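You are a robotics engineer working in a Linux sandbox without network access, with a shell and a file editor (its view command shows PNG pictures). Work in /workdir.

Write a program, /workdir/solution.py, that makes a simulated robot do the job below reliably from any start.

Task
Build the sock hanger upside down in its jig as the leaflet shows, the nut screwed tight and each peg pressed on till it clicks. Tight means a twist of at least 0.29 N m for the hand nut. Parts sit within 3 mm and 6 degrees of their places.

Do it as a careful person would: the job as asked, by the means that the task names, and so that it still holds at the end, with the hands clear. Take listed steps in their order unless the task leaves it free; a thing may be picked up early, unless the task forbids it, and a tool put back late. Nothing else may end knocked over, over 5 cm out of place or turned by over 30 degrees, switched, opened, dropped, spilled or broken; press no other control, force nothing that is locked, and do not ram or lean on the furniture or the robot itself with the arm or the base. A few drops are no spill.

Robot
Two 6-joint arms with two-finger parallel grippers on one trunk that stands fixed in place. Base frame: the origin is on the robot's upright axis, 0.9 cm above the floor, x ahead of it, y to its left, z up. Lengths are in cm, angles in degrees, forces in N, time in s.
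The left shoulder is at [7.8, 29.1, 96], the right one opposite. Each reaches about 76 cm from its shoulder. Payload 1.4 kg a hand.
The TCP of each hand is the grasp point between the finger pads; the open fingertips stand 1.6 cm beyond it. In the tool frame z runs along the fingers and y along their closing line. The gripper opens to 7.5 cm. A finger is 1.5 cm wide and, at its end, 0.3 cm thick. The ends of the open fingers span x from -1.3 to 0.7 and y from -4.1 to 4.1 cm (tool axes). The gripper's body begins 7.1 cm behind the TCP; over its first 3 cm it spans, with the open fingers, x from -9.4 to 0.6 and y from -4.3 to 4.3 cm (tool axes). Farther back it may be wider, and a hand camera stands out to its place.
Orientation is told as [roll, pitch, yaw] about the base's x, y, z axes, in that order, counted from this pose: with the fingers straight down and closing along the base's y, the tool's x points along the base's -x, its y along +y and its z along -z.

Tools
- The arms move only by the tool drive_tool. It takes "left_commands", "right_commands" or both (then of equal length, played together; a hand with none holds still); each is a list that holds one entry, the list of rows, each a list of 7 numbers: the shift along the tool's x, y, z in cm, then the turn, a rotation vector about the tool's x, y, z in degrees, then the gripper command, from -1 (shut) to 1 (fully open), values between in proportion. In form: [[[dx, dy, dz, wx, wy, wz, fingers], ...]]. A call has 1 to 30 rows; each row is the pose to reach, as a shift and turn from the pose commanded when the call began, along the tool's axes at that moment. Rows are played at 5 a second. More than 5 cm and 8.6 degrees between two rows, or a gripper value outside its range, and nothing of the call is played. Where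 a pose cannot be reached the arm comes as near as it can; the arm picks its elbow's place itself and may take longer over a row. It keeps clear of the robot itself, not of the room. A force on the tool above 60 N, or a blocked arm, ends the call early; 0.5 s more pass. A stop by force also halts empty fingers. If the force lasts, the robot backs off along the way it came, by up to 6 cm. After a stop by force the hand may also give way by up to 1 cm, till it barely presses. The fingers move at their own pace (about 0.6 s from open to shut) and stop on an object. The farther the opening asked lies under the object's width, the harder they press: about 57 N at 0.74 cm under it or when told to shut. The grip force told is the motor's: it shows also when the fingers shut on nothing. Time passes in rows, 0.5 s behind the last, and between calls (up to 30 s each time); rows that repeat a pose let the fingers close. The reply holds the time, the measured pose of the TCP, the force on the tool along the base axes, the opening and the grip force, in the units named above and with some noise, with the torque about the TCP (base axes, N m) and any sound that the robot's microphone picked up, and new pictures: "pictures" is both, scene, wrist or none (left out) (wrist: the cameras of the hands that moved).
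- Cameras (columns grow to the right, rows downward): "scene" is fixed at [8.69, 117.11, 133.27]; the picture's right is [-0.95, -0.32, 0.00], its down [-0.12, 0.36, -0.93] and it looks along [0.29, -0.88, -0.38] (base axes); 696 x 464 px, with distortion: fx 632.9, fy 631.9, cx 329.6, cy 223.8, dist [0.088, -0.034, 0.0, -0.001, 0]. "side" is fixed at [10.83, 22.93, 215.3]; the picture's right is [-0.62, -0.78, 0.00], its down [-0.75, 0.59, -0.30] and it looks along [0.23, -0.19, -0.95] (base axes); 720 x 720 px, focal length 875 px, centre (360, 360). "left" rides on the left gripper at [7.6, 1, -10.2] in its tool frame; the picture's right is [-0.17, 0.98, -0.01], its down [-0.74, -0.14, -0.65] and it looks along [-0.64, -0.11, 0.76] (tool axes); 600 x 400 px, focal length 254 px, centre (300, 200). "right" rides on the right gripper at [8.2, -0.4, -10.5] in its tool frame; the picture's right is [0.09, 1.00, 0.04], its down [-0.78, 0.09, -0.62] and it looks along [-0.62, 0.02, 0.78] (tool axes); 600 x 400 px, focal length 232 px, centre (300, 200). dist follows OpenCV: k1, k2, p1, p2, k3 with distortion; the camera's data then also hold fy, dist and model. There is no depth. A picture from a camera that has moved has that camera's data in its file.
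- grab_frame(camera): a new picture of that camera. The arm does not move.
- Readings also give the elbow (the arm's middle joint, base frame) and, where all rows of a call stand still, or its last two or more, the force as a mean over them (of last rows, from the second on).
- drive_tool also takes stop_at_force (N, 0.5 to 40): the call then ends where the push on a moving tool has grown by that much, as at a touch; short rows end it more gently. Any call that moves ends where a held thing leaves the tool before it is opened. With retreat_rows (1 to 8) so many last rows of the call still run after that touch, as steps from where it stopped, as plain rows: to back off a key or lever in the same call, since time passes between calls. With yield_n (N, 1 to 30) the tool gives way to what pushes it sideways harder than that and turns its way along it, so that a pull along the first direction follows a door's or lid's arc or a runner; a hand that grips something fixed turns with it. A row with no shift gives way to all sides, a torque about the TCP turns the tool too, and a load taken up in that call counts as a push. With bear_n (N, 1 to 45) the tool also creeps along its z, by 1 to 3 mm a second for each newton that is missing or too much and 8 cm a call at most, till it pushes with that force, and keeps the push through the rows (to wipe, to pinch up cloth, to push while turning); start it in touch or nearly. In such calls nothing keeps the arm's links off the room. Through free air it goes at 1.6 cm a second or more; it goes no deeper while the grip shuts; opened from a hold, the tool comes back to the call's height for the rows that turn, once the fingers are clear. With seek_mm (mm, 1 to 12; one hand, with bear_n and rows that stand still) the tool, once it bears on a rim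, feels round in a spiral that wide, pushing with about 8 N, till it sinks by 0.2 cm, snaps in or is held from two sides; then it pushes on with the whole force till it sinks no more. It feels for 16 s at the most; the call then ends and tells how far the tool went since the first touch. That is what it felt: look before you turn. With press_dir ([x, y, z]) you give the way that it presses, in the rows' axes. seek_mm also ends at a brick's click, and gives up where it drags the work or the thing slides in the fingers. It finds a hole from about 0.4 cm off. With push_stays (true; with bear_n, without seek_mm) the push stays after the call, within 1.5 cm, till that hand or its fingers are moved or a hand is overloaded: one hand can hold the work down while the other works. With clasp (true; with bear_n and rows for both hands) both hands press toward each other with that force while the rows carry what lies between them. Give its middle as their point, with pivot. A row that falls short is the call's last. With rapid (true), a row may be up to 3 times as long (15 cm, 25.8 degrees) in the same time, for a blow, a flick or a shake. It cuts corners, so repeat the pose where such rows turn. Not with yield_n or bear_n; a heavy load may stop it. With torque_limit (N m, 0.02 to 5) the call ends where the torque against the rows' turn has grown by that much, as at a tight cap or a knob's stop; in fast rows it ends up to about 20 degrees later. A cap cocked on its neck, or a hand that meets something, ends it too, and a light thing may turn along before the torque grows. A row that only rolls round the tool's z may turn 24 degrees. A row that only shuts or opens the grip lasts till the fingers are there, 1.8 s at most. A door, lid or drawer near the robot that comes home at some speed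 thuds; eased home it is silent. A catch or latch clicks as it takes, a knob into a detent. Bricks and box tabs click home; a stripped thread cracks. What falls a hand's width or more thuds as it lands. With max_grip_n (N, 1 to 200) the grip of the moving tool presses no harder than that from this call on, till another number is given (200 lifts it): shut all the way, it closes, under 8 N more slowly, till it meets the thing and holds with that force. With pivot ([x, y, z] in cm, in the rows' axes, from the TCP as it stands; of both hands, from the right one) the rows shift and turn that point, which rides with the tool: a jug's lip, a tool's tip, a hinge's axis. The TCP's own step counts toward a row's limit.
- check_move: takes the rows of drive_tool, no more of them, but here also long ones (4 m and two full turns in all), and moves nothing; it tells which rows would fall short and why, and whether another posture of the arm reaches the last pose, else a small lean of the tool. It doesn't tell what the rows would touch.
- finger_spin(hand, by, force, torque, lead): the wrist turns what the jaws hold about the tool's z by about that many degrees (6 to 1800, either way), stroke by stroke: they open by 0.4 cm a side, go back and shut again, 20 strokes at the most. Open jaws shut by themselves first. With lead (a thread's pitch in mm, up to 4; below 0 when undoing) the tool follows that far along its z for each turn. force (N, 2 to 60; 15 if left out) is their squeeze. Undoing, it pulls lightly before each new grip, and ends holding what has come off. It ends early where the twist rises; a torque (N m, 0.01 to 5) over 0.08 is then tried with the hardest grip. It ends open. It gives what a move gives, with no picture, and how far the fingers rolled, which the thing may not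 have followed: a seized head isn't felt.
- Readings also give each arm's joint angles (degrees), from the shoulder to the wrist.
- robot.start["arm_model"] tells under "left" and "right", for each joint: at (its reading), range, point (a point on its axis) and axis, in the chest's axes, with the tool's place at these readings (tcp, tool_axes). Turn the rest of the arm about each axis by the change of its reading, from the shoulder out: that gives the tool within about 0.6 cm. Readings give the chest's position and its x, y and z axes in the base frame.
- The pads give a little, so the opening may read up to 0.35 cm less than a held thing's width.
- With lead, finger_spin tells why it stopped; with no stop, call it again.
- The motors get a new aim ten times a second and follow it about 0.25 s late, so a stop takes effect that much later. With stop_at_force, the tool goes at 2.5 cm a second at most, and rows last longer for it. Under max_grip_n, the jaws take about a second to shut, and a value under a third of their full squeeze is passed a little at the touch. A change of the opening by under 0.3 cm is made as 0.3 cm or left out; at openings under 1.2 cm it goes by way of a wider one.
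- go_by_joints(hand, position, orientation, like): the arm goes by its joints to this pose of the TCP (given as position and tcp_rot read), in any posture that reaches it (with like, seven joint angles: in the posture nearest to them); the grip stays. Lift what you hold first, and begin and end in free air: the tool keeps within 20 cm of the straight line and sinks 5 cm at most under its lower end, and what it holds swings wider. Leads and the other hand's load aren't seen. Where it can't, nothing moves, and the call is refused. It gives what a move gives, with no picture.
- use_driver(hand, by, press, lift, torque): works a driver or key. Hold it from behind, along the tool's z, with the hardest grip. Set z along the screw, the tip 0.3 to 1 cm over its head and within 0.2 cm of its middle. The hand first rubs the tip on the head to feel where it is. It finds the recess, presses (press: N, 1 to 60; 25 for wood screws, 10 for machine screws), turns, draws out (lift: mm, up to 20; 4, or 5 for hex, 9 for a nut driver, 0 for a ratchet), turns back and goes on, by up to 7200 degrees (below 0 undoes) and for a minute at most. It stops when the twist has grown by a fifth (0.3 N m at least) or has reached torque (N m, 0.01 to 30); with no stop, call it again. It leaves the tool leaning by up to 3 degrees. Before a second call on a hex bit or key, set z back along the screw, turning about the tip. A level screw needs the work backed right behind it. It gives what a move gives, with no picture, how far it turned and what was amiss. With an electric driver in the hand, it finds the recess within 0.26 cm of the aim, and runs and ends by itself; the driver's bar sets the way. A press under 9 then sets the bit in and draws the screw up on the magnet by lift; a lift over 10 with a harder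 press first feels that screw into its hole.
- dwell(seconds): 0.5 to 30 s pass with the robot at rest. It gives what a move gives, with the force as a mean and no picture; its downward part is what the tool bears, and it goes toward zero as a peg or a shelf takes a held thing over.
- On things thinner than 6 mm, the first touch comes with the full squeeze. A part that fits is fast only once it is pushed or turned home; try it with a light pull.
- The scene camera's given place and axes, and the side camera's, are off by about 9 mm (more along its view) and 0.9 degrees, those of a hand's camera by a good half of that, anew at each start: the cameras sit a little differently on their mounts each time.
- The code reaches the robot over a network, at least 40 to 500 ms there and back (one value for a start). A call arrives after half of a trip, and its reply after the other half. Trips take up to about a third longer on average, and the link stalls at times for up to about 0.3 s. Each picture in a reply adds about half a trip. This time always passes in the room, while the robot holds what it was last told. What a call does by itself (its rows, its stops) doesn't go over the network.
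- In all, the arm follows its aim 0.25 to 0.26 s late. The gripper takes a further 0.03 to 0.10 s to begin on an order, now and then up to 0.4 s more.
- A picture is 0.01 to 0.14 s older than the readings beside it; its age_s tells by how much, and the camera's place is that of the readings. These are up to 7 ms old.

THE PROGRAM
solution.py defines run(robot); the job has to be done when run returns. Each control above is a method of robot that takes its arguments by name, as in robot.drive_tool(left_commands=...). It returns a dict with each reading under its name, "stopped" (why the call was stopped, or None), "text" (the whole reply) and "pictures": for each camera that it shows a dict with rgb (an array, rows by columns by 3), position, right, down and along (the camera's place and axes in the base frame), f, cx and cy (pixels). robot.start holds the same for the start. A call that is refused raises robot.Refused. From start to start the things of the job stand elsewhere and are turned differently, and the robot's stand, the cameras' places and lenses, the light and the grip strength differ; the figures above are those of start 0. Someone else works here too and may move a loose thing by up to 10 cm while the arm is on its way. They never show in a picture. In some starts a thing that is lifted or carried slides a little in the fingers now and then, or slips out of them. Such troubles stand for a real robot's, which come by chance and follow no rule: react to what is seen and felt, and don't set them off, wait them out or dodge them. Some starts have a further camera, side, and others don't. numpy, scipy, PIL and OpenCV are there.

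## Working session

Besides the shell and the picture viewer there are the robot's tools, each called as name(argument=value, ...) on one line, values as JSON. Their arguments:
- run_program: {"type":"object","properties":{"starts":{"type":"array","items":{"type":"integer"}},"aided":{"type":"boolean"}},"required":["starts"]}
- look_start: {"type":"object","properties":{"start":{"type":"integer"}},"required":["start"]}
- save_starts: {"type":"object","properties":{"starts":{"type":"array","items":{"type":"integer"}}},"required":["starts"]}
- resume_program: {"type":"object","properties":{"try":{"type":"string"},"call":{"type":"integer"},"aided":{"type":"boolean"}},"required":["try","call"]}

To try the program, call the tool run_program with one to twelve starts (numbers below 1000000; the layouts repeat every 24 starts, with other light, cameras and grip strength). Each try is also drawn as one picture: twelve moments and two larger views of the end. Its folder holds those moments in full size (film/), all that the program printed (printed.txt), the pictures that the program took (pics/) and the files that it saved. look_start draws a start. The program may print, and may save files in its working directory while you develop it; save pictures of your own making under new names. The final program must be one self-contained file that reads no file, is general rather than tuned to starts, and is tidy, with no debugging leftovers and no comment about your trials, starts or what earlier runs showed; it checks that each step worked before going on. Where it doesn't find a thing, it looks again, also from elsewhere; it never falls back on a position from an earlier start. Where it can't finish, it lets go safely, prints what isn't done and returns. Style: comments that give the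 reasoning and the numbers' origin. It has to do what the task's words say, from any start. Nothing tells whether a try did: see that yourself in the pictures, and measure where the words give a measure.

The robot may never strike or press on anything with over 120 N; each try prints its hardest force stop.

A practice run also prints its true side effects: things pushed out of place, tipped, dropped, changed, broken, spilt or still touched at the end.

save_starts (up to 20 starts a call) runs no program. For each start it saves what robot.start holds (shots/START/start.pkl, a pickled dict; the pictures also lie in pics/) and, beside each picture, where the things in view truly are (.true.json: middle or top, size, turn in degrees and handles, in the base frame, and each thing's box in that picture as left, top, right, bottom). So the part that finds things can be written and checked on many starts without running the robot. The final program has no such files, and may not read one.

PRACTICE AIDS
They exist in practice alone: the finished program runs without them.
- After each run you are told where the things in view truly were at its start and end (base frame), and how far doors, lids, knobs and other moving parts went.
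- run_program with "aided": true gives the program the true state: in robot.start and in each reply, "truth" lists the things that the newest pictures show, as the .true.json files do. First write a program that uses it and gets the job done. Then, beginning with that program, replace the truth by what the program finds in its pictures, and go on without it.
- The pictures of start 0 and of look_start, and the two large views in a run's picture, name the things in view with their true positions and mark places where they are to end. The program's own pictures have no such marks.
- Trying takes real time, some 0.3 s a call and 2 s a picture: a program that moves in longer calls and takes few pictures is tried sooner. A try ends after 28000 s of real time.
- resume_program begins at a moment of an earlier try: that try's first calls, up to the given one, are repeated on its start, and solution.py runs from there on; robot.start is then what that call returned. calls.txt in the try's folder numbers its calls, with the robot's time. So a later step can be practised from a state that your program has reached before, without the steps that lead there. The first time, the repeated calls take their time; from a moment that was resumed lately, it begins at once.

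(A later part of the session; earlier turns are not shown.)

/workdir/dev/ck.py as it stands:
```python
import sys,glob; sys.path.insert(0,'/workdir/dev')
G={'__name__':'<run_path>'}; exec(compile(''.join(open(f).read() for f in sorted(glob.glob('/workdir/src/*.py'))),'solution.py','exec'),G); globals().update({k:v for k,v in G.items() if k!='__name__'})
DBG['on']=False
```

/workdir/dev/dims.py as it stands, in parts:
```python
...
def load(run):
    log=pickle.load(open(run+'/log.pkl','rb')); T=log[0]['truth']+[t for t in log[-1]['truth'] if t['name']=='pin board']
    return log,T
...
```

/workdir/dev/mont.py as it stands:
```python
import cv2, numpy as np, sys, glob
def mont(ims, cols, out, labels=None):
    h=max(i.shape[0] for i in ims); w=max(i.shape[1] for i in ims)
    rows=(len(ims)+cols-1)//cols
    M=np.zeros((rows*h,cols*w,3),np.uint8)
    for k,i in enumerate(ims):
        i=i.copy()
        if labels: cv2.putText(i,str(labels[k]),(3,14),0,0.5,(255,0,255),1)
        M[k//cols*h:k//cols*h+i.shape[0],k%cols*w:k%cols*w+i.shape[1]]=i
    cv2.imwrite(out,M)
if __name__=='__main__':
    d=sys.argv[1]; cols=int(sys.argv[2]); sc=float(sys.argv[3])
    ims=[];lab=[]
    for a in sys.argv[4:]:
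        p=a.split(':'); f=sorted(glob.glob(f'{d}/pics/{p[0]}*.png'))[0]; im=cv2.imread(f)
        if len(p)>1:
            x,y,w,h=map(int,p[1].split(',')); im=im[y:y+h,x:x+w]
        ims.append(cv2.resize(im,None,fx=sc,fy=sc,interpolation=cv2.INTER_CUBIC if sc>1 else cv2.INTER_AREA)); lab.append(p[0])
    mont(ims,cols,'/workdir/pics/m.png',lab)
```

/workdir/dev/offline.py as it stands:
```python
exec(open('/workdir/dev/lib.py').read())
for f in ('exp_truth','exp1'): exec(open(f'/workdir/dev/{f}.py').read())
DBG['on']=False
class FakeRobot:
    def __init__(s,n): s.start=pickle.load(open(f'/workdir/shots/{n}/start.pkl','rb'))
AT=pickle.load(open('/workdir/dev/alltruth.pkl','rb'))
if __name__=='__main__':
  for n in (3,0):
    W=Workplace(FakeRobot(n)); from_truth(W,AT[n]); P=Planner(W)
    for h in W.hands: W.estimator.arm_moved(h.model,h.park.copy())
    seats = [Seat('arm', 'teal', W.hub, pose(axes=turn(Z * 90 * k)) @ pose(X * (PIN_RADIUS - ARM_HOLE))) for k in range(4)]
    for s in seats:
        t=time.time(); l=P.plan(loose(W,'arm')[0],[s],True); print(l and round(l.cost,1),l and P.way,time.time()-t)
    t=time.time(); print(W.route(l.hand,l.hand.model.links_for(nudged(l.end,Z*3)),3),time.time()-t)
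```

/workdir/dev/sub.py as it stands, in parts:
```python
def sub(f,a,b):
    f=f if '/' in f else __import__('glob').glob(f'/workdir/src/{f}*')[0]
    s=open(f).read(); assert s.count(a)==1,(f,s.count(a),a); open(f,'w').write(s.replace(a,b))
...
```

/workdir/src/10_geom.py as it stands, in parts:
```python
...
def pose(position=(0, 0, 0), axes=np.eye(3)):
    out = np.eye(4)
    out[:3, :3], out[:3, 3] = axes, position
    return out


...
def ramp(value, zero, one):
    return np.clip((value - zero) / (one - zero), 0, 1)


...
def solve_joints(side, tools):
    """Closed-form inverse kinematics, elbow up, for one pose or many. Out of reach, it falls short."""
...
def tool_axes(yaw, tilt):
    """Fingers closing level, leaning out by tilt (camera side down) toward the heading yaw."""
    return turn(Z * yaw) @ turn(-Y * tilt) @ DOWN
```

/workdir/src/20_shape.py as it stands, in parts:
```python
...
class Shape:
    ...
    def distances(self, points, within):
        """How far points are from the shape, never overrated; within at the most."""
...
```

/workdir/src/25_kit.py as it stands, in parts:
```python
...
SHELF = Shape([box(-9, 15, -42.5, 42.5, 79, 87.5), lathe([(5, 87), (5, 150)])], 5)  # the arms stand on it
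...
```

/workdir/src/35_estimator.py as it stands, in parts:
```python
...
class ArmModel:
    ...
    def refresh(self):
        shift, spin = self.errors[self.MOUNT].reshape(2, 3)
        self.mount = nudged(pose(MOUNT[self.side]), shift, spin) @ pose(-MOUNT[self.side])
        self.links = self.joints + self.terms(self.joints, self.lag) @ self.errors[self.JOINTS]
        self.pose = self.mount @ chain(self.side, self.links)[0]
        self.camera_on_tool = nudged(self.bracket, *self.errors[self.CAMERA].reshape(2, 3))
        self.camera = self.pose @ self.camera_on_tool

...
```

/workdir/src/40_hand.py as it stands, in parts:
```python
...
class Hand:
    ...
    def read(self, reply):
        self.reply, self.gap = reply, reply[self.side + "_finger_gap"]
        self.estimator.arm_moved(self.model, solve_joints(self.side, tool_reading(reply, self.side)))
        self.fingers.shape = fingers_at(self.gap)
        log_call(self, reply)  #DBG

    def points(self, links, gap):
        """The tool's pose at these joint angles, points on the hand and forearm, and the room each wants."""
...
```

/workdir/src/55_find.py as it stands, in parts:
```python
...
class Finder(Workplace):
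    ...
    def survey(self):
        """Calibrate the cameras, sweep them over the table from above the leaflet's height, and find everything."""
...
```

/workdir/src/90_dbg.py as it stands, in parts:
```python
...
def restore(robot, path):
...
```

resume_program(try="017_start5", call=1, aided=true)

```text
start 5: the program ran to its end; ended at 77 s after 500 calls; force stops 0; side effects: none; picture: runs/020_start5/film.png
truly, at the start (base frame, cm): hanger arm middle [21.6, 17.2, 74.8], turned -89.0 degrees; hanger arm middle [32.6, 8.6, 74.8], turned 7.0 degrees; hanger arm middle [39.1, 17.3, 74.8], turned -62.0 degrees; hanger arm middle [32.3, 27.8, 74.8], turned -90.0 degrees; clamp disc middle [55.8, -14.6, 74.1], turned -15.0 degrees; swivel peg middle [27.6, -40.9, 74.9], turned 177.0 degrees; swivel peg middle [56.8, -20.9, 74.5], turned 29.0 degrees; swivel peg middle [42.1, -36.6, 75.4], turned -56.0 degrees; swivel peg middle [53.5, -33.9, 74.5], turned -70.0 degrees; swivel peg middle [25.9, -14.6, 75.4], turned 179.0 degrees; swivel peg middle [26.5, -8.9, 75.5], turned -97.0 degrees; swivel peg middle [31.6, -50.7, 74.5], turned -101.0 degrees; swivel peg middle [47.3, -33.6, 74.9], turned 11.0 degrees; hand nut middle [26.3, -0.3, 76.0], turned 60.0 degrees; swivel peg middle [42.8, -40.8, 75.4], turned -24.0 degrees; hanger hub middle [38.9, -7.7, 79.9], turned -91.0 degrees
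truly, at the end (base frame, cm): hanger arm middle [21.6, 17.2, 74.8], turned -89.0 degrees; hanger arm middle [32.6, 8.6, 74.8], turned 7.0 degrees; hanger arm middle [39.1, 17.3, 74.8], turned -62.0 degrees; hanger arm middle [32.3, 27.8, 74.8], turned -90.0 degrees; clamp disc middle [55.8, -14.6, 74.1], turned -15.0 degrees; swivel peg middle [27.6, -40.9, 74.9], turned 177.0 degrees; swivel peg middle [56.8, -20.9, 74.5], turned 29.0 degrees; swivel peg middle [42.1, -36.6, 75.4], turned -56.0 degrees; swivel peg middle [53.5, -33.9, 74.5], turned -70.0 degrees; swivel peg middle [25.9, -14.6, 75.4], turned 179.0 degrees; swivel peg middle [26.5, -8.9, 75.5], turned -97.0 degrees; swivel peg middle [31.6, -50.7, 74.5], turned -101.0 degrees; swivel peg middle [47.3, -33.6, 74.9], turned 11.0 degrees; hand nut middle [26.3, -0.3, 76.0], turned 60.0 degrees; swivel peg middle [42.8, -40.8, 75.4], turned -24.0 degrees; hanger hub middle [38.9, -7.7, 79.9], turned -91.0 degrees
```

```bash
cd /workdir && cat > /tmp/a.py <<'E'
exec(open('/workdir/dev/ck.py').read())
import re,collections
P=pickle.load(open('runs/020_start5/probe.pkl','rb'))
W,=restore(None,'runs/017_start5/survey.pkl'); h=W.hands[0]; h.model.errors[:6]=0; h.model.refresh()
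C=collections.Counter(re.sub(r'[-\d.]+','#',r)[:150] for t,q,r in P)
for k,v in C.most_common(8): print(v,k)
rows=[]
for t,q,r in P:
    bad='reaches the last pose' in r or 'row 3' in r or '3 (' in r
    _,pts,room=h.points(q,3)
    d=SHELF.distances(pts,20)
    rows.append((d.min(),(d-room).min(),bad,'body' in r,d.argmin(),len(pts),pts[d.argmin()].round(),t[:3,3].round(),q.round()))
rows.sort(key=lambda r:r[0])
print('bad, top'); 
for r in [r for r in rows if r[2]][-16:]: print(*[round(x,1) if isinstance(x,float) else x for x in r])
print('good, bottom')
for r in [r for r in rows if not r[2]][:10]: print(*[round(x,1) if isinstance(x,float) else x for x in r])
E
python /tmp/a.py
```

```text
297 every row is in reach
64 left hand would fall short: row # (row #: joint # at its end (# is at the shoulder); short by # cm and # degrees; another posture of the arm reaches t
58 left hand would fall short: row # (row #: the arm would meet the robot's body; short by # cm and # degrees; no clear posture reaches the last pose fro
43 left hand would fall short: row #, # (row #: joint # at its end (# is at the shoulder); short by # cm and # degrees; another posture of the arm reache
15 left hand would fall short: row #, #, # (row #: joint # at its end (# is at the shoulder); short by # cm and # degrees; another posture of the arm rea
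8 left hand would fall short: row #, #, # (row #: joint # at its end (# is at the shoulder); short by # cm and # degrees; no clear posture reaches the l
4 left hand would fall short: row # (row #: the arm would meet the other arm; short by # cm and # degrees; another posture of the arm reaches the last p
4 left hand would fall short: row #, # (row #: joint # at its end (# is at the shoulder); short by # cm and # degrees; no clear posture reaches the last
bad, top
15.5 14.7 True False 277 523 [30.  4. 95.] [39. 10. 86.] [-38.  30.   5.  55.   2.  84.]
15.5 14.8 True False 245 523 [31. -3. 86.] [38. -4. 78.] [-44.  58. -26.  67. -21. 113.]
15.7 14.9 True False 374 523 [31. 14. 96.] [35. 15. 89.] [-35.  24.   7.  63.   4.  47.]
15.7 14.5 True False 468 523 [ 29.  30. 103.] [36. 29. 92.] [-2. 29. -4. 78. -0. -2.]
15.8 15.0 True False 259 523 [31. 29. 93.] [33. 33. 88.] [-15.  28.  15.  69.  24.  46.]
16.0 14.8 True False 448 523 [ 31.  48. 102.] [36. 41. 89.] [ 8. 20. 15. 59. 11. 66.]
16.1 14.9 True False 448 523 [31. 16. 92.] [35. 16. 76.] [-24.  63. -19.  75.  -4.  -7.]
16.1 14.6 True False 498 523 [ 28.  18. 104.] [36.  3. 83.] [-29.  64. -36.  84. -22. -43.]
16.7 15.9 True False 374 523 [32. 17. 95.] [36. 17. 88.] [-29.  22.  11.  57.   0.  46.]
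16.9 15.4 True False 496 523 [ 17.  13. 113.] [38.  0. 90.] [-47.  51. -40.  81.   2.  42.]
17.0 16.2 True False 375 523 [32. 56. 91.] [38. 55. 82.] [ 41.  37.   1.  55. -22.  97.]
17.1 15.6 True False 504 523 [ 28.  10. 105.] [39.  4. 77.] [-42.  55. -17.  54.   1.  26.]
18.3 17.0 True False 245 523 [33. -6. 96.] [38. -7. 86.] [-37.  50. -22.  59. -51.  86.]
18.6 17.6 True False 374 523 [34. 25. 96.] [36. 30. 89.] [-17.  32.   3.  74.  19.  44.]
18.8 17.9 True False 387 523 [34. 48. 94.] [38. 49. 84.] [ 35.  33.   3.  53.   0. -49.]
20.0 18.2 True False 0 523 [41. 59. 87.] [40. 58. 89.] [ 29.  51. -32.  78.  16.  68.]
good, bottom
-1.6 -2.8 False False 448 523 [13. 38. 86.] [24. 27. 89.] [ 32. -37.  70.  43. -60.  75.]
-1.4 -2.6 False False 448 523 [ 8.  4. 86.] [20. -5. 91.] [-82.  -2.  58. -27.  37. -19.]
-1.1 -1.8 False False 106 523 [13. 40. 86.] [23. 37. 84.] [  46.  -18.   69.   35.  -13. -107.]
-0.7 -1.9 False False 448 523 [14. 21. 86.] [17.  6. 89.] [-53. -32.  75.  -7. -23.  17.]
-0.7 -1.9 False False 448 523 [ 3.  3. 89.] [18.  0. 89.] [-84.   2.  41.  26.  45. -61.]
-0.5 -1.7 False False 448 523 [ 8. 12. 87.] [23. 16. 90.] [-72. -17.  58.  44.  58. -84.]
-0.4 -1.6 False False 468 523 [13. 34. 87.] [22. 30. 78.] [-2.  3. 63. 20. -1. 14.]
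-0.2 -1.4 False False 450 523 [ 15. -13.  87.] [ 27. -18.  86.] [-73.  40.  -7.  26.  31. -40.]
0.1 -0.1 False False 141 523 [15.  5. 88.] [17.  6. 88.] [-40. -16.  65.   8. -53.  51.]
0.2 -0.6 False False 259 523 [15.  4. 87.] [20.  3. 83.] [-63.   7.  45.  15.  -2.   4.]
```

```bash
cd /workdir && cat > /tmp/a.py <<'E'
exec(open('/workdir/dev/ck.py').read())
P=pickle.load(open('runs/020_start5/probe.pkl','rb'))
W,=restore(None,'runs/017_start5/survey.pkl'); h=W.hands[0]; h.model.errors[:6]=0; h.model.refresh()
rows=[]
for t,q,r in P:
    if 'body' not in r and 'every' not in r: continue
    _,pts,room=h.points(q,3)
    d=SHELF.distances(pts,20)
    k=((d-1.5)/room).argmin()
    rows.append((((d-1.5)/room).min(),d.min(),'body' in r,k,pts[k].round(),t[:3,3].round(),q.round(),r[28:34]))
rows.sort(key=lambda r:r[1])
print('bad, top'); 
for r in [r for r in rows if r[2]][-14:]: print(*[round(x,1) if isinstance(x,float) else x for x in r])
g=np.array([r[1] for r in rows if not r[2]]); print(np.histogram(g,[-3,0,1,2,3,4,5,6,30]))
t=pose((21.9,19.9,78),tool_axes(-89,12)); _,pts,room=h.points(solve_joints('left',t),3); d=SHELF.distances(pts,20); print(d.min(),d.argmin(),pts[d.argmin()])
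E
python /tmp/a.py
```

```text
bad, top
-1.5 -0.3 True 449 [15. 42. 80.] [28. 38. 78.] [ 34.   2.  72. -10. -32.  48.] row 3 
-1.5 -0.3 True 456 [13. 42. 79.] [23. 35. 74.] [ 36.  11.  77.  -8. -33.  73.] row 3 
-1.4 -0.2 True 472 [15. 33. 80.] [24. 44. 76.] [ 30.  12.  82. -41.  17. -21.] row 3 
-3.0 -0.1 True 89 [15. 38. 87.] [18. 40. 85.] [ 26. -31.  68.  38.  27. -62.] row 3 
-4.0 -0.1 True 181 [ 15. -14.  87.] [ 18. -13.  84.] [-72.  33.   3.  35. -15.  38.] row 3 
-1.8 0.1 True 374 [15.  1. 88.] [21. -4. 85.] [-62.  10.  70. -56. -10.   4.] row 3 
-1.0 0.4 True 448 [15.  3. 80.] [27. -6. 74.] [-61.  39.  24.   2.   9. -20.] row 3 
-1.4 0.7 True 41 [16. -2. 78.] [18. -3. 77.] [ -54.   29.   39.   14.  -21. -109.] row 3 
-0.9 0.8 True 276 [16. 12. 83.] [24. 16. 74.] [-41.  20.  57.  12. -11.  82.] row 3 
-0.9 0.8 True 386 [16. 11. 80.] [19.  7. 73.] [ -33.   35.   66.  -21.  -30. -110.] row 3 
-0.3 1.1 True 454 [ 16. -14.  80.] [ 29. -15.  89.] [-81.  48.  21. -71.  72.   2.] row 3 
-0.3 1.2 True 466 [16. 16. 78.] [31. 19. 74.] [-33.  21.  62. -16.  25. -46.] row 3 
1.1 1.8 True 159 [17. 23. 89.] [18. 24. 90.] [-17. -60.  67.  51. -12.  18.] row 3 
1.0 2.4 True 454 [11. 45. 81.] [26. 48. 85.] [ 70.   1.  83. -47. -57.  32.] row 3 
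(array([  8,  17,  17,  26,  13,  22,  20, 174]), array([-3,  0,  1,  2,  3,  4,  5,  6, 30]))
2.556666691357016 375 [17.56 22.35 86.97]
```

```bash
cd /workdir && n=$(grep -n "SAVED orange1" runs/017_start5/dbg.txt | cut -d: -f1); tail -n +$n runs/017_start5/dbg.txt | sed '/SAVED nut/q' | grep "PICK\|SETB\|nut dark\|review dark\|prove dark\|laid\|lifted" | cut -c1-170 | head -50; cat src/30_vision.py | sed -n 1,269p
```

```text
PICK nut dark right (0, 0.3, 0, 34) [26.71 -0.09 74.96] cost 7.7 seat
      review dark [26.73 -0.08 76.21] w 2.13 [(0.52, 0.53)] trust -0.1 bias 0.00
      prove dark [35.05 -5.37 76.26] sup 0.06 shown 0.80 out 109 sur 1.8
      prove dark [34.65 -5.61 76.28] sup 0.03 shown 0.87 out 116 sur 1.4
      prove dark [58.45  3.5  75.09] sup 0.00 shown 0.00 out 0 sur 0.0
      prove dark [58.45 -3.   75.09] sup 0.00 shown 0.00 out 0 sur 0.0
      prove dark [57.8   9.61 75.09] sup 0.00 shown 0.27 out 13 sur 0.0
      prove dark [64.8  10.61 75.09] sup 0.00 shown 0.00 out 0 sur 0.0
      prove dark [52.24 22.73 75.09] sup 0.00 shown 0.00 out 0 sur 0.0
      prove dark [50.49 20.73 75.09] sup 0.00 shown 0.03 out 1 sur 0.0
SETBACK the nut is not where it was
      prove dark [26.67 -0.18 76.  ] sup 0.80 shown 1.00 out 89 sur 0.3
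      review dark [26.68 -0.16 75.94] w 0.96 [(0.82, 0.61)] trust 1.0 bias 0.00
      v285 nut dark sup 0.84 out 89 shown 1.00 sur 0.2 [-0.01 -0.01  0.03 -0.09  0.03 -0.31  0.  ]
      prove dark [29.71 -0.33 75.92] sup 0.00 shown 0.66 out 54 sur 0.2
      prove dark [24.37 -2.9  75.46] sup 0.11 shown 1.00 out 89 sur 0.9
      prove dark [43.33 -7.5  75.93] sup 0.00 shown 0.00 out 0 sur 0.0
      prove dark [42.83 -6.5  75.93] sup 0.00 shown 0.00 out 0 sur 0.0
      review dark [26.68 -0.17 75.94] w 0.77 [(0.94, 0.63)] trust 1.7 bias 0.00
      v286 nut dark sup 0.94 out 78 shown 1.00 sur 1.2 [ 0.01 -0.09  0.13 -0.98 -0.31 -0.22  0.  ]
PICK nut dark right (0, 0.3, 0, 44) [26.69 -0.24 74.78] cost 1.9 seat
      review dark [26.68 -0.22 76.05] w 2.25 [(0.48, 0.45)] trust -1.4 bias 0.00
SETBACK the nut is not where it was
      prove dark [ 31.73 -14.61  75.92] sup 0.00 shown 0.36 out 23 sur 0.1
      prove dark [ 30.53 -13.54  75.92] sup 0.03 shown 0.77 out 54 sur 0.1
      prove dark [44.72 -9.33 75.92] sup 0.00 shown 0.00 out 0 sur 0.0
      prove dark [ 43.97 -11.58  75.92] sup 0.00 shown 0.00 out 0 sur 0.0
      prove dark [ 24.73 -13.12  74.86] sup 0.14 shown 0.52 out 32 sur 1.4
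      prove dark [24.68 -1.53 75.59] sup 0.12 shown 0.71 out 51 sur 1.2
      prove dark [ 44.44 -21.54  75.03] sup 0.00 shown 0.54 out 31 sur 0.7
      prove dark [ 43.38 -25.26  75.17] sup 0.15 shown 1.00 out 55 sur 0.5
      prove dark [ 44.92 -25.34  75.1 ] sup 0.14 shown 1.00 out 54 sur 0.3
      prove dark [ 20.83 -15.64  75.06] sup 0.21 shown 0.97 out 56 sur 1.3
      prove dark [ 20.6  -18.65  74.88] sup 0.22 shown 1.00 out 55 sur 1.2
      prove dark [ 24.13 -18.12  75.54] sup 0.15 shown 0.85 out 51 sur 0.6
      prove dark [ 10.2  -18.15  75.54] sup 0.27 shown 0.33 out 17 sur 2.8
      prove dark [ 10.21 -26.73  75.43] sup 0.20 shown 0.39 out 18 sur 2.5
      prove dark [ 40.1  -11.71  75.9 ] sup 0.00 shown 0.53 out 46 sur 0.2
      prove dark [26.75 -0.28 76.19] sup 0.83 shown 1.00 out 83 sur 1.9
      review dark [26.75 -0.24 76.1 ] w 0.74 [(0.88, 0.72)] trust 0.7 bias 0.00
      v290 nut dark sup 0.85 out 83 shown 1.00 sur 0.4 [-0.02  0.03  0.    0.9   0.41 -0.07 -0.  ]
      review dark [26.74 -0.23 76.1 ] w 0.77 [(0.92, 0.77)] trust 1.5 bias 0.00
      v291 nut dark sup 0.92 out 83 shown 1.00 sur 0.4 [-0.01  0.03 -0.03  0.65  0.48  0.28 -0.  ]
PICK nut dark right (0, 0.3, 0, 44) [26.74 -0.21 74.8 ] cost 1.3 seat
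      review dark [26.73 -0.2  76.09] w 2.25 [(0.55, 0.45)] trust 0.2 bias 0.00
      v293 nut dark sup 0.43 out 162 shown 1.00 sur 0.5 [ 0.03 -0.04 -0.02 -0.26 -0.53  0.11  0.  ]
      v294 nut dark sup 0.36 out 159 shown 0.95 sur 1.0 [-0.   -0.07 -0.04  2.85 -1.13  0.16  0.  ]
      v294 nut dark sup 0.41 out 164 shown 0.93 sur 1.6 [-0.1  -0.24  0.11  7.55 -3.31  0.31  0.  ]
      v294 nut dark sup 0.42 out 164 shown 0.93 sur 1.1 [-0.14 -0.35  0.14  7.6  -3.43  0.3   0.  ]
SETBACK the nut sits oddly in the fingers
# ---------------------------------------------------------------------------
# Pictures and colours
# ---------------------------------------------------------------------------

# Hue (degrees), its spread between lightings, and saturation of each material after white balance.
COLOURS = {"teal": (174, 24, 0.58), "blue": (219, 17, 0.6), "yellow": (52, 10, 0.72),
           "red": (2, 15, 0.72), "orange": (25, 12, 0.68), "wood": (31, 16, 0.46)}


def hsv(rgb):
    """Hue in degrees, saturation (damped in the dark, where it is mostly grain) and value."""
    hue, saturation, value = cv2.split(cv2.cvtColor(rgb, cv2.COLOR_RGB2HSV))
    return hue, saturation * value / (value + 6), value


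def angle_gap(a, b):
    return (a - b + 180) % 360 - 180


def likeness(rgb, material, tint=None):
    """How much each pixel looks like a material, 0 to 1; tint is its hue and saturation, once seen."""
    hue, saturation, value = hsv(rgb)
    if material == "dark":
        return ramp(value, 150, 40) * ramp(saturation, 0.6, 0.3)
    if material == "print":  # many thin dark lines on a pale ground
        ground = cv2.morphologyEx(value, cv2.MORPH_CLOSE, np.ones((5, 5), np.uint8))
        return ramp(cv2.blur(np.float32((value < 0.85 * ground) & (ground > 80)), (25, 25)), 0.01, 0.07)
    if material == "white":
        return ramp(value, 70, 220) * ramp(saturation, 0.35, 0.12)
    mean, spread, full = COLOURS[material]
    if tint is not None:
        mean, spread, full = tint[0], 0.7 * spread, tint[1]
    return ramp(np.abs(angle_gap(hue, mean)), 1.9 * spread, 0.8 * spread) * ramp(saturation, 0.35 * full, 0.85 * full)


class Picture:
    """A hand camera's picture, white-balanced. Its camera looks along its z; x is right and y down."""

    def __init__(self, data, gains, model):
        rgb = np.ascontiguousarray(data["rgb"])
        self.focal = np.array([data["f"], data.get("fy", data["f"])], float)
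        self.centre = np.array([data["cx"], data["cy"]]) - 0.5  # pixel middles lie at whole numbers here
        if np.any(data.get("dist", 0)):
            matrix = np.array([[self.focal[0], 0, self.centre[0]], [0, self.focal[1], self.centre[1]], [0, 0, 1]])
            rgb = cv2.undistort(rgb, matrix, np.asarray(data["dist"], float))
        self.rgb = rgb.astype(np.float32) * np.float32(gains)
        self.size = np.array(rgb.shape[1::-1])
        self.pose, self.joints, self.hidden = model.camera, model.joints, None

    def project(self, points):
        """Pixels and depths of points in the room."""
        local = apply(inverse(self.pose), points)
        return local[..., :2] / np.maximum(local[..., 2:], 0.5) * self.focal + self.centre, local[..., 2]

    def contains(self, points, border=3):
        pixels, depth = self.project(points)
        return (depth > 2) & (pixels > border).all(-1) & (pixels < self.size - 1 - border).all(-1)

    def on_level(self, pixels, height):
        """Where the rays through pixels meet a level plane."""
        flat = (np.asarray(pixels, float) - self.centre) / self.focal
        rays = np.concatenate([flat, np.ones_like(flat[..., :1])], -1) @ self.pose[:3, :3].T
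        return self.pose[:3, 3] + rays * (height - self.pose[2, 3]) / np.minimum(rays[..., 2:], -0.02)

    def sample(self, pixels):
        """Colours at a two-dimensional array of pixels."""
        return cv2.remap(self.rgb, pixels.astype(np.float32), None, cv2.INTER_LINEAR, borderMode=cv2.BORDER_REPLICATE)

    def mask(self, things, scale, grow=0):
        """The pixels that things cover."""
        out = np.zeros(self.rgb.shape[:2], np.uint8)
        for thing in things:
            frame, size = thing.pose, scale if thing.scales else 1.0
            for corners in thing.shape.corners:
                pixels, depth = self.project(apply(frame, corners * size))
                if depth.max() > 2:
                    hull = cv2.convexHull(np.round(np.clip(pixels, -9000, 9000) * 8).astype(np.int32))
                    cv2.fillConvexPoly(out, hull, 1, shift=3)
        return (cv2.dilate(out, np.ones((2 * grow + 1,) * 2, np.uint8)) if grow else out) > 0


def white_balance(rgb):
    """Channel gains that make the commonest pale colour, the table's grey, neutral."""
    pixels = cv2.blur(rgb, (5, 5))[::4, ::4].reshape(-1, 3).astype(float)
    pixels = pixels[(pixels.min(1) > 30) & (pixels.max(1) < 245)]
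    cast = np.log(pixels) - np.log(pixels).mean(1, keepdims=True)
    centre = np.zeros(3)
    for radius in (0.3, 0.2, 0.12, 0.08, 0.06, 0.06):
        near = norm(cast - centre) < radius
        if near.any():
            centre = np.median(cast[near], 0)
    return np.exp(-centre)


# ---------------------------------------------------------------------------
# Things, and fitting their edges in a picture
# ---------------------------------------------------------------------------

class Thing:
    """A shape with a pose: in the room, or in the tool's frame while a hand holds it."""

    def __init__(self, kind, shape, material, frame, holder=None, scales=True):
        self.kind, self.shape, self.material = kind, shape, material
        self.frame, self.holder, self.scales = frame, holder, scales
        self.slot = None  # its rows in the estimator
        self.tints = {}  # its colour as each camera sees it
        self.mounted = False
        self.trust = self.bias = 0.0  # the evidence that it is there, and that it lies this way round

    @property
    def pose(self):
        return self.frame if self.holder is None else self.holder.pose @ self.frame

    @property
    def position(self):
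        return self.pose[:3, 3]


class Fit:
    """A thing's model pulled onto the edges in a picture.

    The unknowns are seven: shift, turn and change of size, with the covariance prior. The result is
    their best value (change), the picture's own evidence on them (information, pull), and the share
    of the expected outline that was really found (support). Merit also counts the inner edges, and how closely.
    """

    STEP = 0.5  # pixels between the samples across an edge

    def __init__(self, picture, thing, scale, prior, others, tint, guess):
        self.picture, self.thing, self.tint = picture, thing, tint
        self.start, self.size = thing.pose, scale if thing.scales else 1.0
        self.others = [(other.shape, inverse(other.pose), scale if other.scales else 1.0) for other in others]
        self.stiffness = np.linalg.inv(prior + 1e-9 * np.eye(7))
        self.change = np.append(guess, np.zeros(7 - len(guess)))
        self.support = self.merit = self.outline = self.surprise = self.shown = 0.0
        if not self.choose_edges(False):
            return
        slopes = self.edge_geometry()[2]
        doubt = np.sqrt(np.median(((slopes @ prior) * slopes).sum(1)))
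        if doubt > 1.2:
            self.slide(min(3 * doubt + 1, 30))
        for reach in (6, 4, 3, 2, 1.5) if doubt > 1.2 else (3.5, 2, 1.5):
            if not self.choose_edges(reach <= 2):
                self.support = self.merit = 0.0
                return
            self.settle(reach)
        self.surprise = math.sqrt(self.change @ self.stiffness @ self.change)

    @property
    def pose(self):
        return nudged(self.start, self.change[:3], self.change[3:6])

    def choose_edges(self, with_folds):
        """Pick the edge samples that the camera sees; tells whether there are enough of them."""
        shape, frame, size, picture = self.thing.shape, self.pose, self.size + self.change[6], self.picture
        camera = picture.pose[:3, 3]
        eye = apply(inverse(frame), camera) / size
        sight = unit(eye - shape.points)
        facing_a, facing_b = (shape.face_a * sight).sum(1), (shape.face_b * sight).sum(1)
        outer = (facing_a > 0) != (facing_b > 0)
        inner = (np.minimum(facing_a, facing_b) > 0.2) & (shape.is_sharp | shape.is_rim) & with_folds
        chosen = np.flatnonzero(outer | inner)
        whole = shape.lengths[outer].sum()
        chosen = chosen[picture.contains(apply(frame, shape.points[chosen] * size))]
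        points, outer = shape.points[chosen], outer[chosen]
        across = np.cross(shape.tangents[chosen], sight[chosen])
        pixel = norm(eye - points) / picture.focal[0]
        spans = shape.lengths[chosen] * norm(across) / pixel
        across = unit(across)
        across *= np.where(((shape.face_a + shape.face_b)[chosen] * across).sum(1) < 0, -1, 1)[:, None]
        beside = across * 1.5 * pixel[:, None]
        seen = ~shape.hides(eye, points + 0.2 * beside * outer[:, None])
        # An outline with more of the same thing behind it is only a fold, without a change of colour.
        border = outer & ~shape.hides(eye, eye + 3 * (points + beside - eye))
        whole -= shape.lengths[chosen][outer & ~(seen & border)].sum()
        seen &= border | with_folds
        probes = apply(frame, np.vstack([points + beside, points - beside]) * size)
        probes += 0.25 * unit(camera - probes)  # what the thing rests on doesn't hide it
        for other, into, other_size in self.others:
            covered = other.hides(apply(into, camera) / other_size, apply(into, probes) / other_size)
            seen &= ~covered.reshape(2, -1).any(0)
        self.points, self.across, self.border = points[seen], across[seen], border[seen]
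        self.tangents, self.spans = shape.tangents[chosen][seen], np.minimum(spans[seen], 12)
        self.outline = self.spans[self.border].sum()
        self.shown = shape.lengths[chosen][seen & border].sum() / max(whole, 1e-6)
        return self.border.sum() >= 8 and self.outline > 15

    def edge_geometry(self):
        """The samples' pixels, outward normals, and motion along those per unit of each unknown."""
        picture, frame = self.picture, self.pose
        levers = self.points @ frame[:3, :3].T * (self.size + self.change[6])
        world = frame[:3, 3] + levers
        pixels, depth = picture.project(world)
        along = picture.project(world + 0.01 * self.tangents @ frame[:3, :3].T)[0] - pixels
        outward = picture.project(world + 0.01 * self.across @ frame[:3, :3].T)[0] - pixels
        normals = unit(along[:, ::-1] * (1, -1))
        normals *= np.where((normals * outward).sum(1) < 0, -1, 1)[:, None]
        local = np.column_stack([normals * picture.focal, -(normals * (pixels - picture.centre)).sum(1)])
        by_shift = local / depth[:, None] @ picture.pose[:3, :3].T
        by_size = (by_shift * levers).sum(1) / self.size
        return pixels, normals, np.column_stack([by_shift, np.cross(levers, by_shift) * RAD, by_size])

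    def edge_scores(self, pixels, normals, reach):
        """Along each normal: offsets, the contrast there, and how much it looks like this thing's edge."""
        pad = 4
        count = int(reach / self.STEP) + pad
        offsets = np.arange(-count, count + 1) * self.STEP
        lines = pixels[:, None] + offsets[:, None] * normals[:, None]
        aside = normals[:, None, ::-1] * (0.8, -0.8)
        colours = sum(self.picture.sample(lines + k * aside) for k in (-1, 0, 1)) / 3
        contrast = norm(colours[:, pad + 1:1 - pad] - colours[:, pad - 1:-1 - pad])
        like = likeness(colours, self.thing.material, self.tint)
        inside, outside = like[:, :-2 * pad], like[:, 2 * pad:]
        fitting = np.where(self.border[:, None], ramp(inside - outside, 0.05, 0.5), np.maximum(inside, outside))
        return offsets[pad:-pad], contrast, fitting * contrast / (contrast + 12)

    def slide(self, reach):
        """Try every shift in the picture's plane: the way out of a poor first guess."""
        pixels, normals, slopes = self.edge_geometry()
        offsets, _, scores = self.edge_scores(pixels, normals, reach + 1)
        scores = ndimage.gaussian_filter1d(ndimage.maximum_filter1d(scores, 3, 1), 1.5, 1)
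        grid = np.arange(-int(reach), int(reach) + 1)
        shifts = np.array(list(itertools.product(grid, grid)))
        shifts = shifts[norm(shifts) <= reach]
        columns = np.round((shifts @ normals.T - offsets[0]) / self.STEP).astype(int)
        totals = scores[np.arange(len(normals)), columns] @ self.spans * (1 - 0.2 * (norm(shifts) / reach)**2)
        wanted = normals @ shifts[totals.argmax()]
        self.change += np.linalg.solve(slopes.T @ slopes / len(slopes) + self.stiffness, slopes.T @ wanted / len(slopes))

    def settle(self, reach):
        """Find the best edge within reach of each sample and move the model there, ignoring strays."""
        pixels, normals, slopes = self.edge_geometry()
        offsets, contrast, scores = self.edge_scores(pixels, normals, reach + 1.5)
        rows = np.arange(len(pixels))[:, None]
        peaks = contrast >= ndimage.maximum_filter1d(contrast, 3, 1)
        scores = scores * peaks * (np.abs(offsets) <= reach) * (1 - 0.4 * (offsets / reach)**2)
        best = np.clip(scores.argmax(1), 3, len(offsets) - 4)[:, None]
        window = best + np.arange(-3, 4)
        mass = np.maximum(contrast[rows, window] - 0.6 * contrast[rows, best], 1e-6)
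        misses = (mass * offsets[window]).sum(1) / mass.sum(1)
        found = ramp(scores[rows, best][:, 0], 0.08, 0.35)
        # Neighbouring samples err alike, so an edge counts once in 5 pixels, at 0.45 pixels of scatter.
        weights = found * self.spans / 5 / 0.45**2 * np.where(self.border, 1.0, 0.5)
        weights *= min(1, 600 / self.spans.sum())
        # Three further unknowns take up what no pose explains: blur that fattens the outline, and a shift.
        design = np.column_stack([slopes, self.border, normals])
        wanted = misses + slopes @ self.change
        loose = np.diag([0.0] * 7 + [1 / 0.25**2, 1 / 0.12**2, 1 / 0.12**2])
        held = loose + np.pad(self.stiffness, (0, 3))
        left = misses
        for width in (reach, 0.6 * reach, 0.4 * reach):
            trust = weights / (1 + (left / width)**2)**2
            normal, right = design.T @ (design * trust[:, None]), design.T @ (trust * wanted)
            solution = np.linalg.solve(normal + held, right)
            left = wanted - design @ solution
        self.change = solution[:7]
        share = normal[:7, 7:] @ np.linalg.inv((normal + loose)[7:, 7:])
        self.information, self.pull = normal[:7, :7] - share @ normal[7:, :7], right[:7] - share @ right[7:]
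        hits = (found > 0.4) & (np.abs(left) < 1.0)
        # A long part fits along its sides anywhere, so the direction with the least outline has its own say.
        spans = self.spans * self.border
        weakest = spans * (normals @ np.linalg.eigh(normals.T @ (normals * spans[:, None]))[1][:, 0])**2
        self.support = min(spans @ hits / self.outline, (weakest @ hits + 1) / (weakest.sum() + 2) + 0.35)
        self.merit = (found * np.exp(-(left / 0.8)**2)) @ self.spans / self.spans.sum()
        self.inside = (pixels - 2.5 * normals)[self.border & hits]
        self.dbg = (pixels, normals, misses, left, found, trust, hits)  #DBG
        self.dbg2 = (wanted, design)  #DBG
```

```bash
cd /workdir && cat dev/v.py; python dev/v.py 3 1.2 017_start5 400,250,400,330 284 287 292 293 294 297
```

```text
import sys,cv2,glob; sys.path.insert(0,'/workdir/dev')
from mont import mont
# v.py cols scale run:idx[:x,y,w,h] ...   (crop in the picture's own pixels)
cols=int(sys.argv[1]); sc=float(sys.argv[2]); ims=[];lab=[];run=None;crop=None
for a in sys.argv[3:]:
    if '_' in a: run=glob.glob(f'/workdir/runs/*{a.replace("_","_start")}')[0]; continue
    if ',' in a: crop=[2*int(v) for v in a.split(',')]; continue
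    im=cv2.imread(f'{run}/v/{int(a):03d}.jpg')
    if crop: x,y,w,h=crop; im=im[y:y+h,x:x+w]
    ims.append(cv2.resize(im,None,fx=sc/2,fy=sc/2,interpolation=cv2.INTER_CUBIC if sc>2 else cv2.INTER_AREA)); lab.append(run[-11:]+' '+a)
mont(ims,cols,'/workdir/pics/m.png',lab)Traceback (most recent call last):
  File "/workdir/dev/v.py", line 6, in <module>
    if '_' in a: run=glob.glob(f'/workdir/runs/*{a.replace("_","_start")}')[0]; continue
                     ~~~~~~~~~~~~~~~~~~~~~~~~~~~~~~~~~~~~~~~~~~~~~~~~~~~~~~^^^
IndexError: list index out of range
```

View /workdir/pics/m.png

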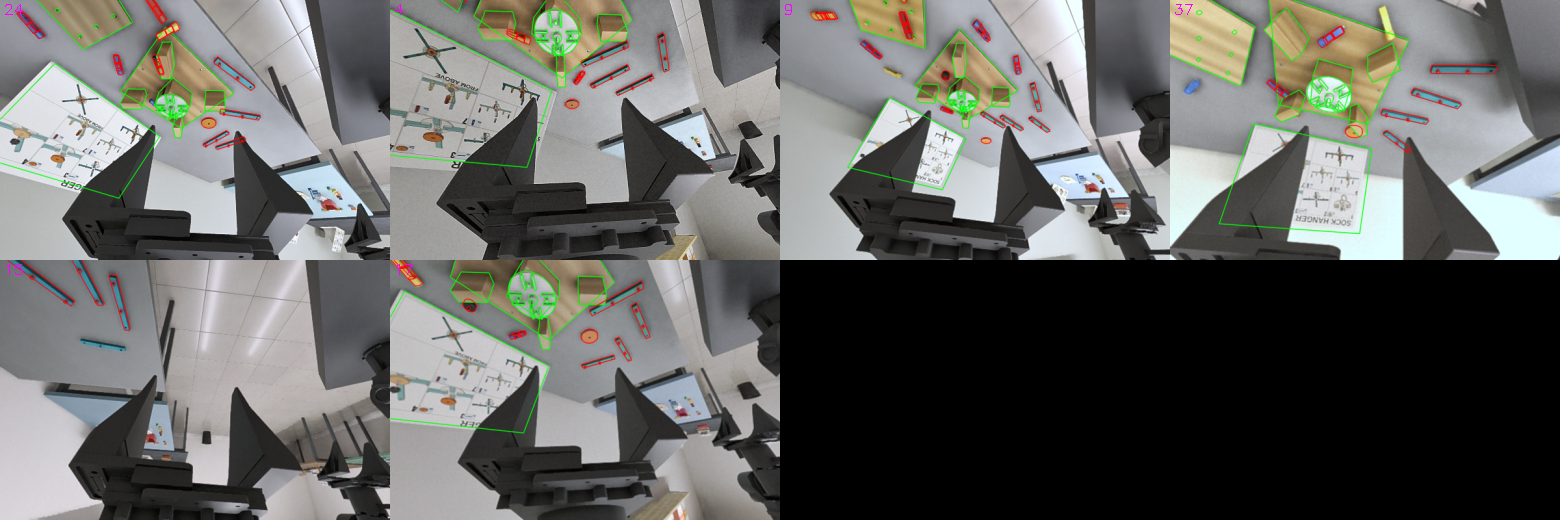

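```bash
cd /workdir && python dev/v.py 3 2.2 017_5 200,100,200,170 284 287 292 293 294 297
```

```text
(no output)
```

View /workdir/pics/m.png

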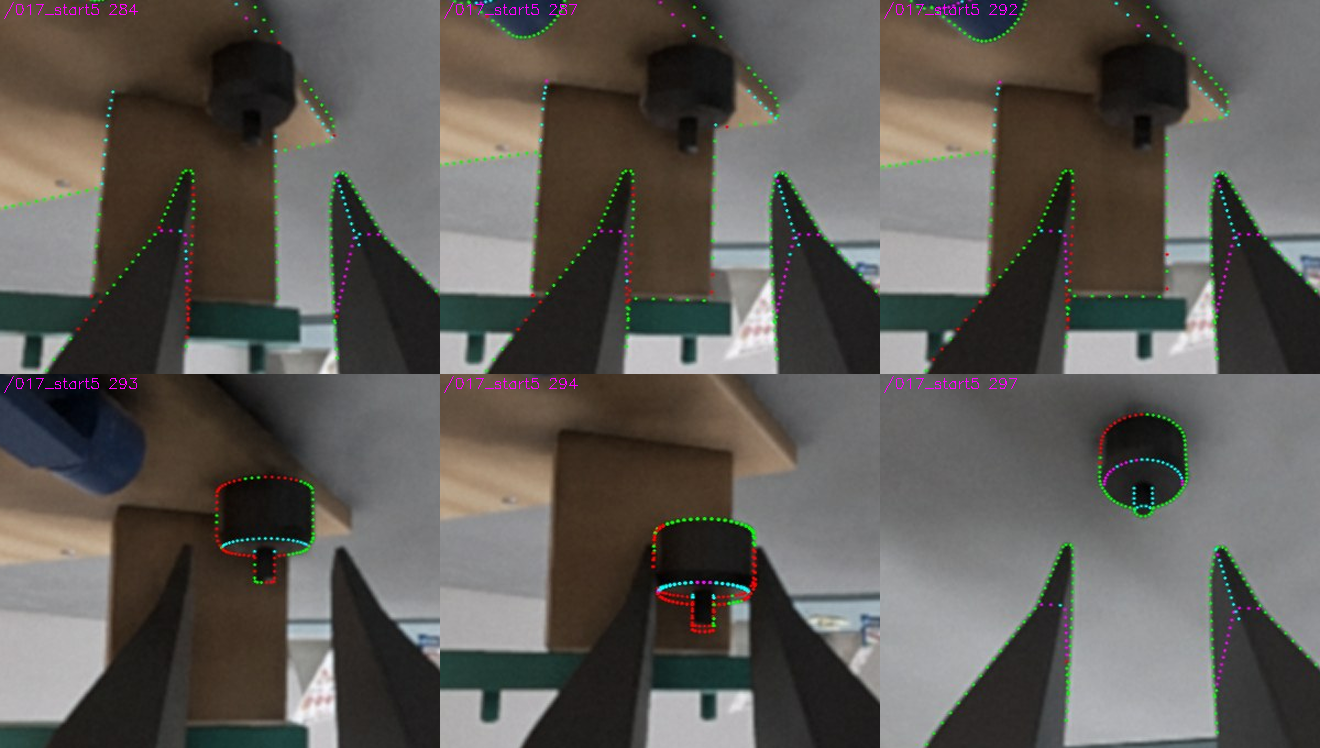

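```bash
cd /workdir && cat dev/t_find.py; ls runs/017_start5/pics | wc -l; ls runs/017_start5/pics | tail -4; python - <<'E'
import cv2,numpy as np
np.set_printoptions(linewidth=250)
for n,y,xs in ((293,160,range(292,306)),(293,186,range(310,330)),(297,145,range(294,306))):
    im=cv2.imread(f'/workdir/runs/017_start5/v/{n}.jpg')[::2,::2,::-1]
    print(n,y,im[y,xs].T)
E
```

```text
__name__='x'; exec(open('/workdir/dev/offline.py').read())
def wire(pic,W):
    im=np.clip(pic.rgb[...,::-1],0,255).astype(np.uint8).copy()
    for t in W.things:
        for c in t.shape.corners:
            px,d=pic.project(apply(t.pose,c*(W.scale if t.scales else 1)))
            if d.min()>2: cv2.polylines(im,[cv2.convexHull(np.int32(px*8))],True,(0,0,255) if t.kind in PARTS else (0,255,0),1,cv2.LINE_AA,3)
    return im
def load(n):
    L=pickle.load(open(f'/workdir/runs/015_start{n}/log.pkl','rb'))
    for s,r in L: r['pictures'][s]['rgb']=cv2.imdecode(r['pictures'][s]['rgb'],1)
    R=FakeRobot(n); W=Finder(R); H=dict(left=W.hands[0],right=W.hands[1]); views=[]
    for k,h in zip((0,3),W.hands):
        h.read(L[k][1]); h.grip=lambda *a,h=h,k=k,**kw:h.read(L[k+1][1]); W.calibrate(h)
    for s,r in [L[0],L[3],L[2],L[5]]+L[6:]:
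        H[s].read(r); views.append((H[s],H[s].picture()))
    for h in W.hands: h.read(L[5][1])
    return W,views
def report(W,n):
    T=AT[n]; DBG['truth']=T; out=[]; used=set(); E=[]
    for p in W.loose():
        c=apply(p.pose,Z*MIDS[p.kind]*W.scale); i=min((i for i,t in enumerate(T) if t['name']==NAMES[p.kind]),key=lambda i:norm(T[i]['centre']-c)); e=T[i]['centre']-c
        if norm(e)>1.8 or i in used: out.append('FALSE %s %s t%.1f'%(p.material,c.round(),p.trust)); continue
        used.add(i); E.append(e)
        if p.kind=='arm' and abs(angle_gap(heading(p.pose[:3,0]),T[i]['yaw']))>90: out.append('FLIP arm b%.2f'%p.bias)
    out+=['MISS %s %s'%(t['name'],t['centre']) for i,t in enumerate(T) if i not in used and t['name'] not in ('hanger hub','pin board')]
    E=np.array(E); s=[t for t in T if t['name']=='hanger arm'][0]['size'][0]/14.4
    print(n,'scale %.3f/%.3f~%.3f'%(W.scale,s,W.estimator.covariance[0,0]**.5),'err',E.mean(0),E.std(0),[(t.kind[0],int(t.trust)) for t in W.things if t.kind in('jig','board','leaflet')],[(r[:3,3].round(),turn_of(r[:3,:3]).round()) for r in [inverse(pose(W.jig.position))@t.pose for t in W.things if t.kind=='leaflet']],*out)
if len(sys.argv)>1 and sys.argv[0].endswith('t_find.py'):
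  ims=[]
  for n in map(int,sys.argv[1:]):
    t=time.time(); W,views=load(n); W.find_fixtures(views); t1=time.time()
    for h,p in views: W.recall(h,p); W.scan(h,p)
    report(W,n); 
    h,p=views[11]; W.recall(h,p); ims.append(cv2.resize(wire(p,W),None,fx=.65,fy=.65,interpolation=cv2.INTER_AREA))
  print('time %.1f %.1f'%(t1-t,time.time()-t1))
  mont(ims,4,'/workdir/pics/m.png',sys.argv[1:])
584
996_left.json
996_left.png
999_left.json
999_left.png
293 160 [[65 67 64 62 65 55 75 63 39 36 31 22 20 16]
 [52 54 51 49 49 57 46 33 32 23 13 11 12 11]
 [36 38 35 33 34 36 14 23 26 17 11  9  9  7]]
293 186 [[ 43  42  47  38  38   8  16  10  19  18  15  14  18  21 119 115  57  56  44  37]
 [ 33  32  27  27  38 114 118  24  15  20  20  19  17  18   7  26  27  37  31  28]
 [ 24  23  16  21  14  16  16   0  16   9  23  15  13  11  21  32  27  33  22  19]]
297 145 [[ 84  82  77  74  72  48  46  31  51 167 118  80]
 [ 84  82  75  80  93 104 106  43  47  37   0  20]
 [ 84  82  76  78  74  43  54  39  44 173 119  80]]
```

```bash
cd /workdir && S=$(ls -d runs/015_* | sed 's/.*start//' | tr '\n' ' '); echo $S; (python dev/t_find.py $S | sed 's/err.*\])\]//' | cut -c1-260 > /tmp/before.txt) ; cat dev/sub.py; python - <<'E'
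exec(open('/workdir/dev/sub.py').read())
sub('30','''        return ramp(value, 150, 40) * ramp(saturation, 0.6, 0.3)''','''        return np.interp(value, (15, 45, 150), (1, 0.68, 0)) * ramp(saturation, 0.6, 0.25)''')
E
python dev/t_find.py $S | sed 's/err.*\])\]//' | cut -c1-260 > /tmp/after.txt; for f in before after; do echo $f $(grep -o "MISS" /tmp/$f.txt | wc -l); grep -o "^[0-9]* \|MISS hand nut\|FALSE [a-z]*" /tmp/$f.txt | tr '\n' ' '; echo; cut -d' ' -f3 /tmp/$f.txt | cut -d~ -f1 | tr '\n' ' '; done
```

```text
1 10 15 17 24 26 29 31 37 4 6 9
def sub(f,a,b):
    f=f if '/' in f else __import__('glob').glob(f'/workdir/src/{f}*')[0]
    s=open(f).read(); assert s.count(a)==1,(f,s.count(a),a); open(f,'w').write(s.replace(a,b))
def between(f,a,b,new):
    f=f if '/' in f else __import__('glob').glob(f'/workdir/src/{f}*')[0]
    s=open(f).read(); assert s.count(a)==1,(f,s.count(a),a); i=s.index(a); j=s.index(b,i+1) if b else len(s); open(f,'w').write(s[:i]+new+s[j:])
before 14
1  10  15  17  FALSE yellow 24  26  29  FALSE blue 31  37  4  6  9  
1.055/1.056 0.970/0.972 0.960/0.965 0.996/1.021 0.986/1.000 0.963/0.965 1.038/1.049 1.000/1.014 1.044/1.035 0.974/0.986 0.968/0.972 0.971/0.972 7.0 after 13
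1  10  15  17  FALSE yellow 24  26  29  FALSE blue 31  37  4  6  9  
1.054/1.056 0.970/0.972 0.961/0.965 0.996/1.021 0.983/1.000 0.963/0.965 1.038/1.049 0.999/1.014 1.049/1.035 0.974/0.986 0.965/0.972 0.973/0.972 6.3 
```

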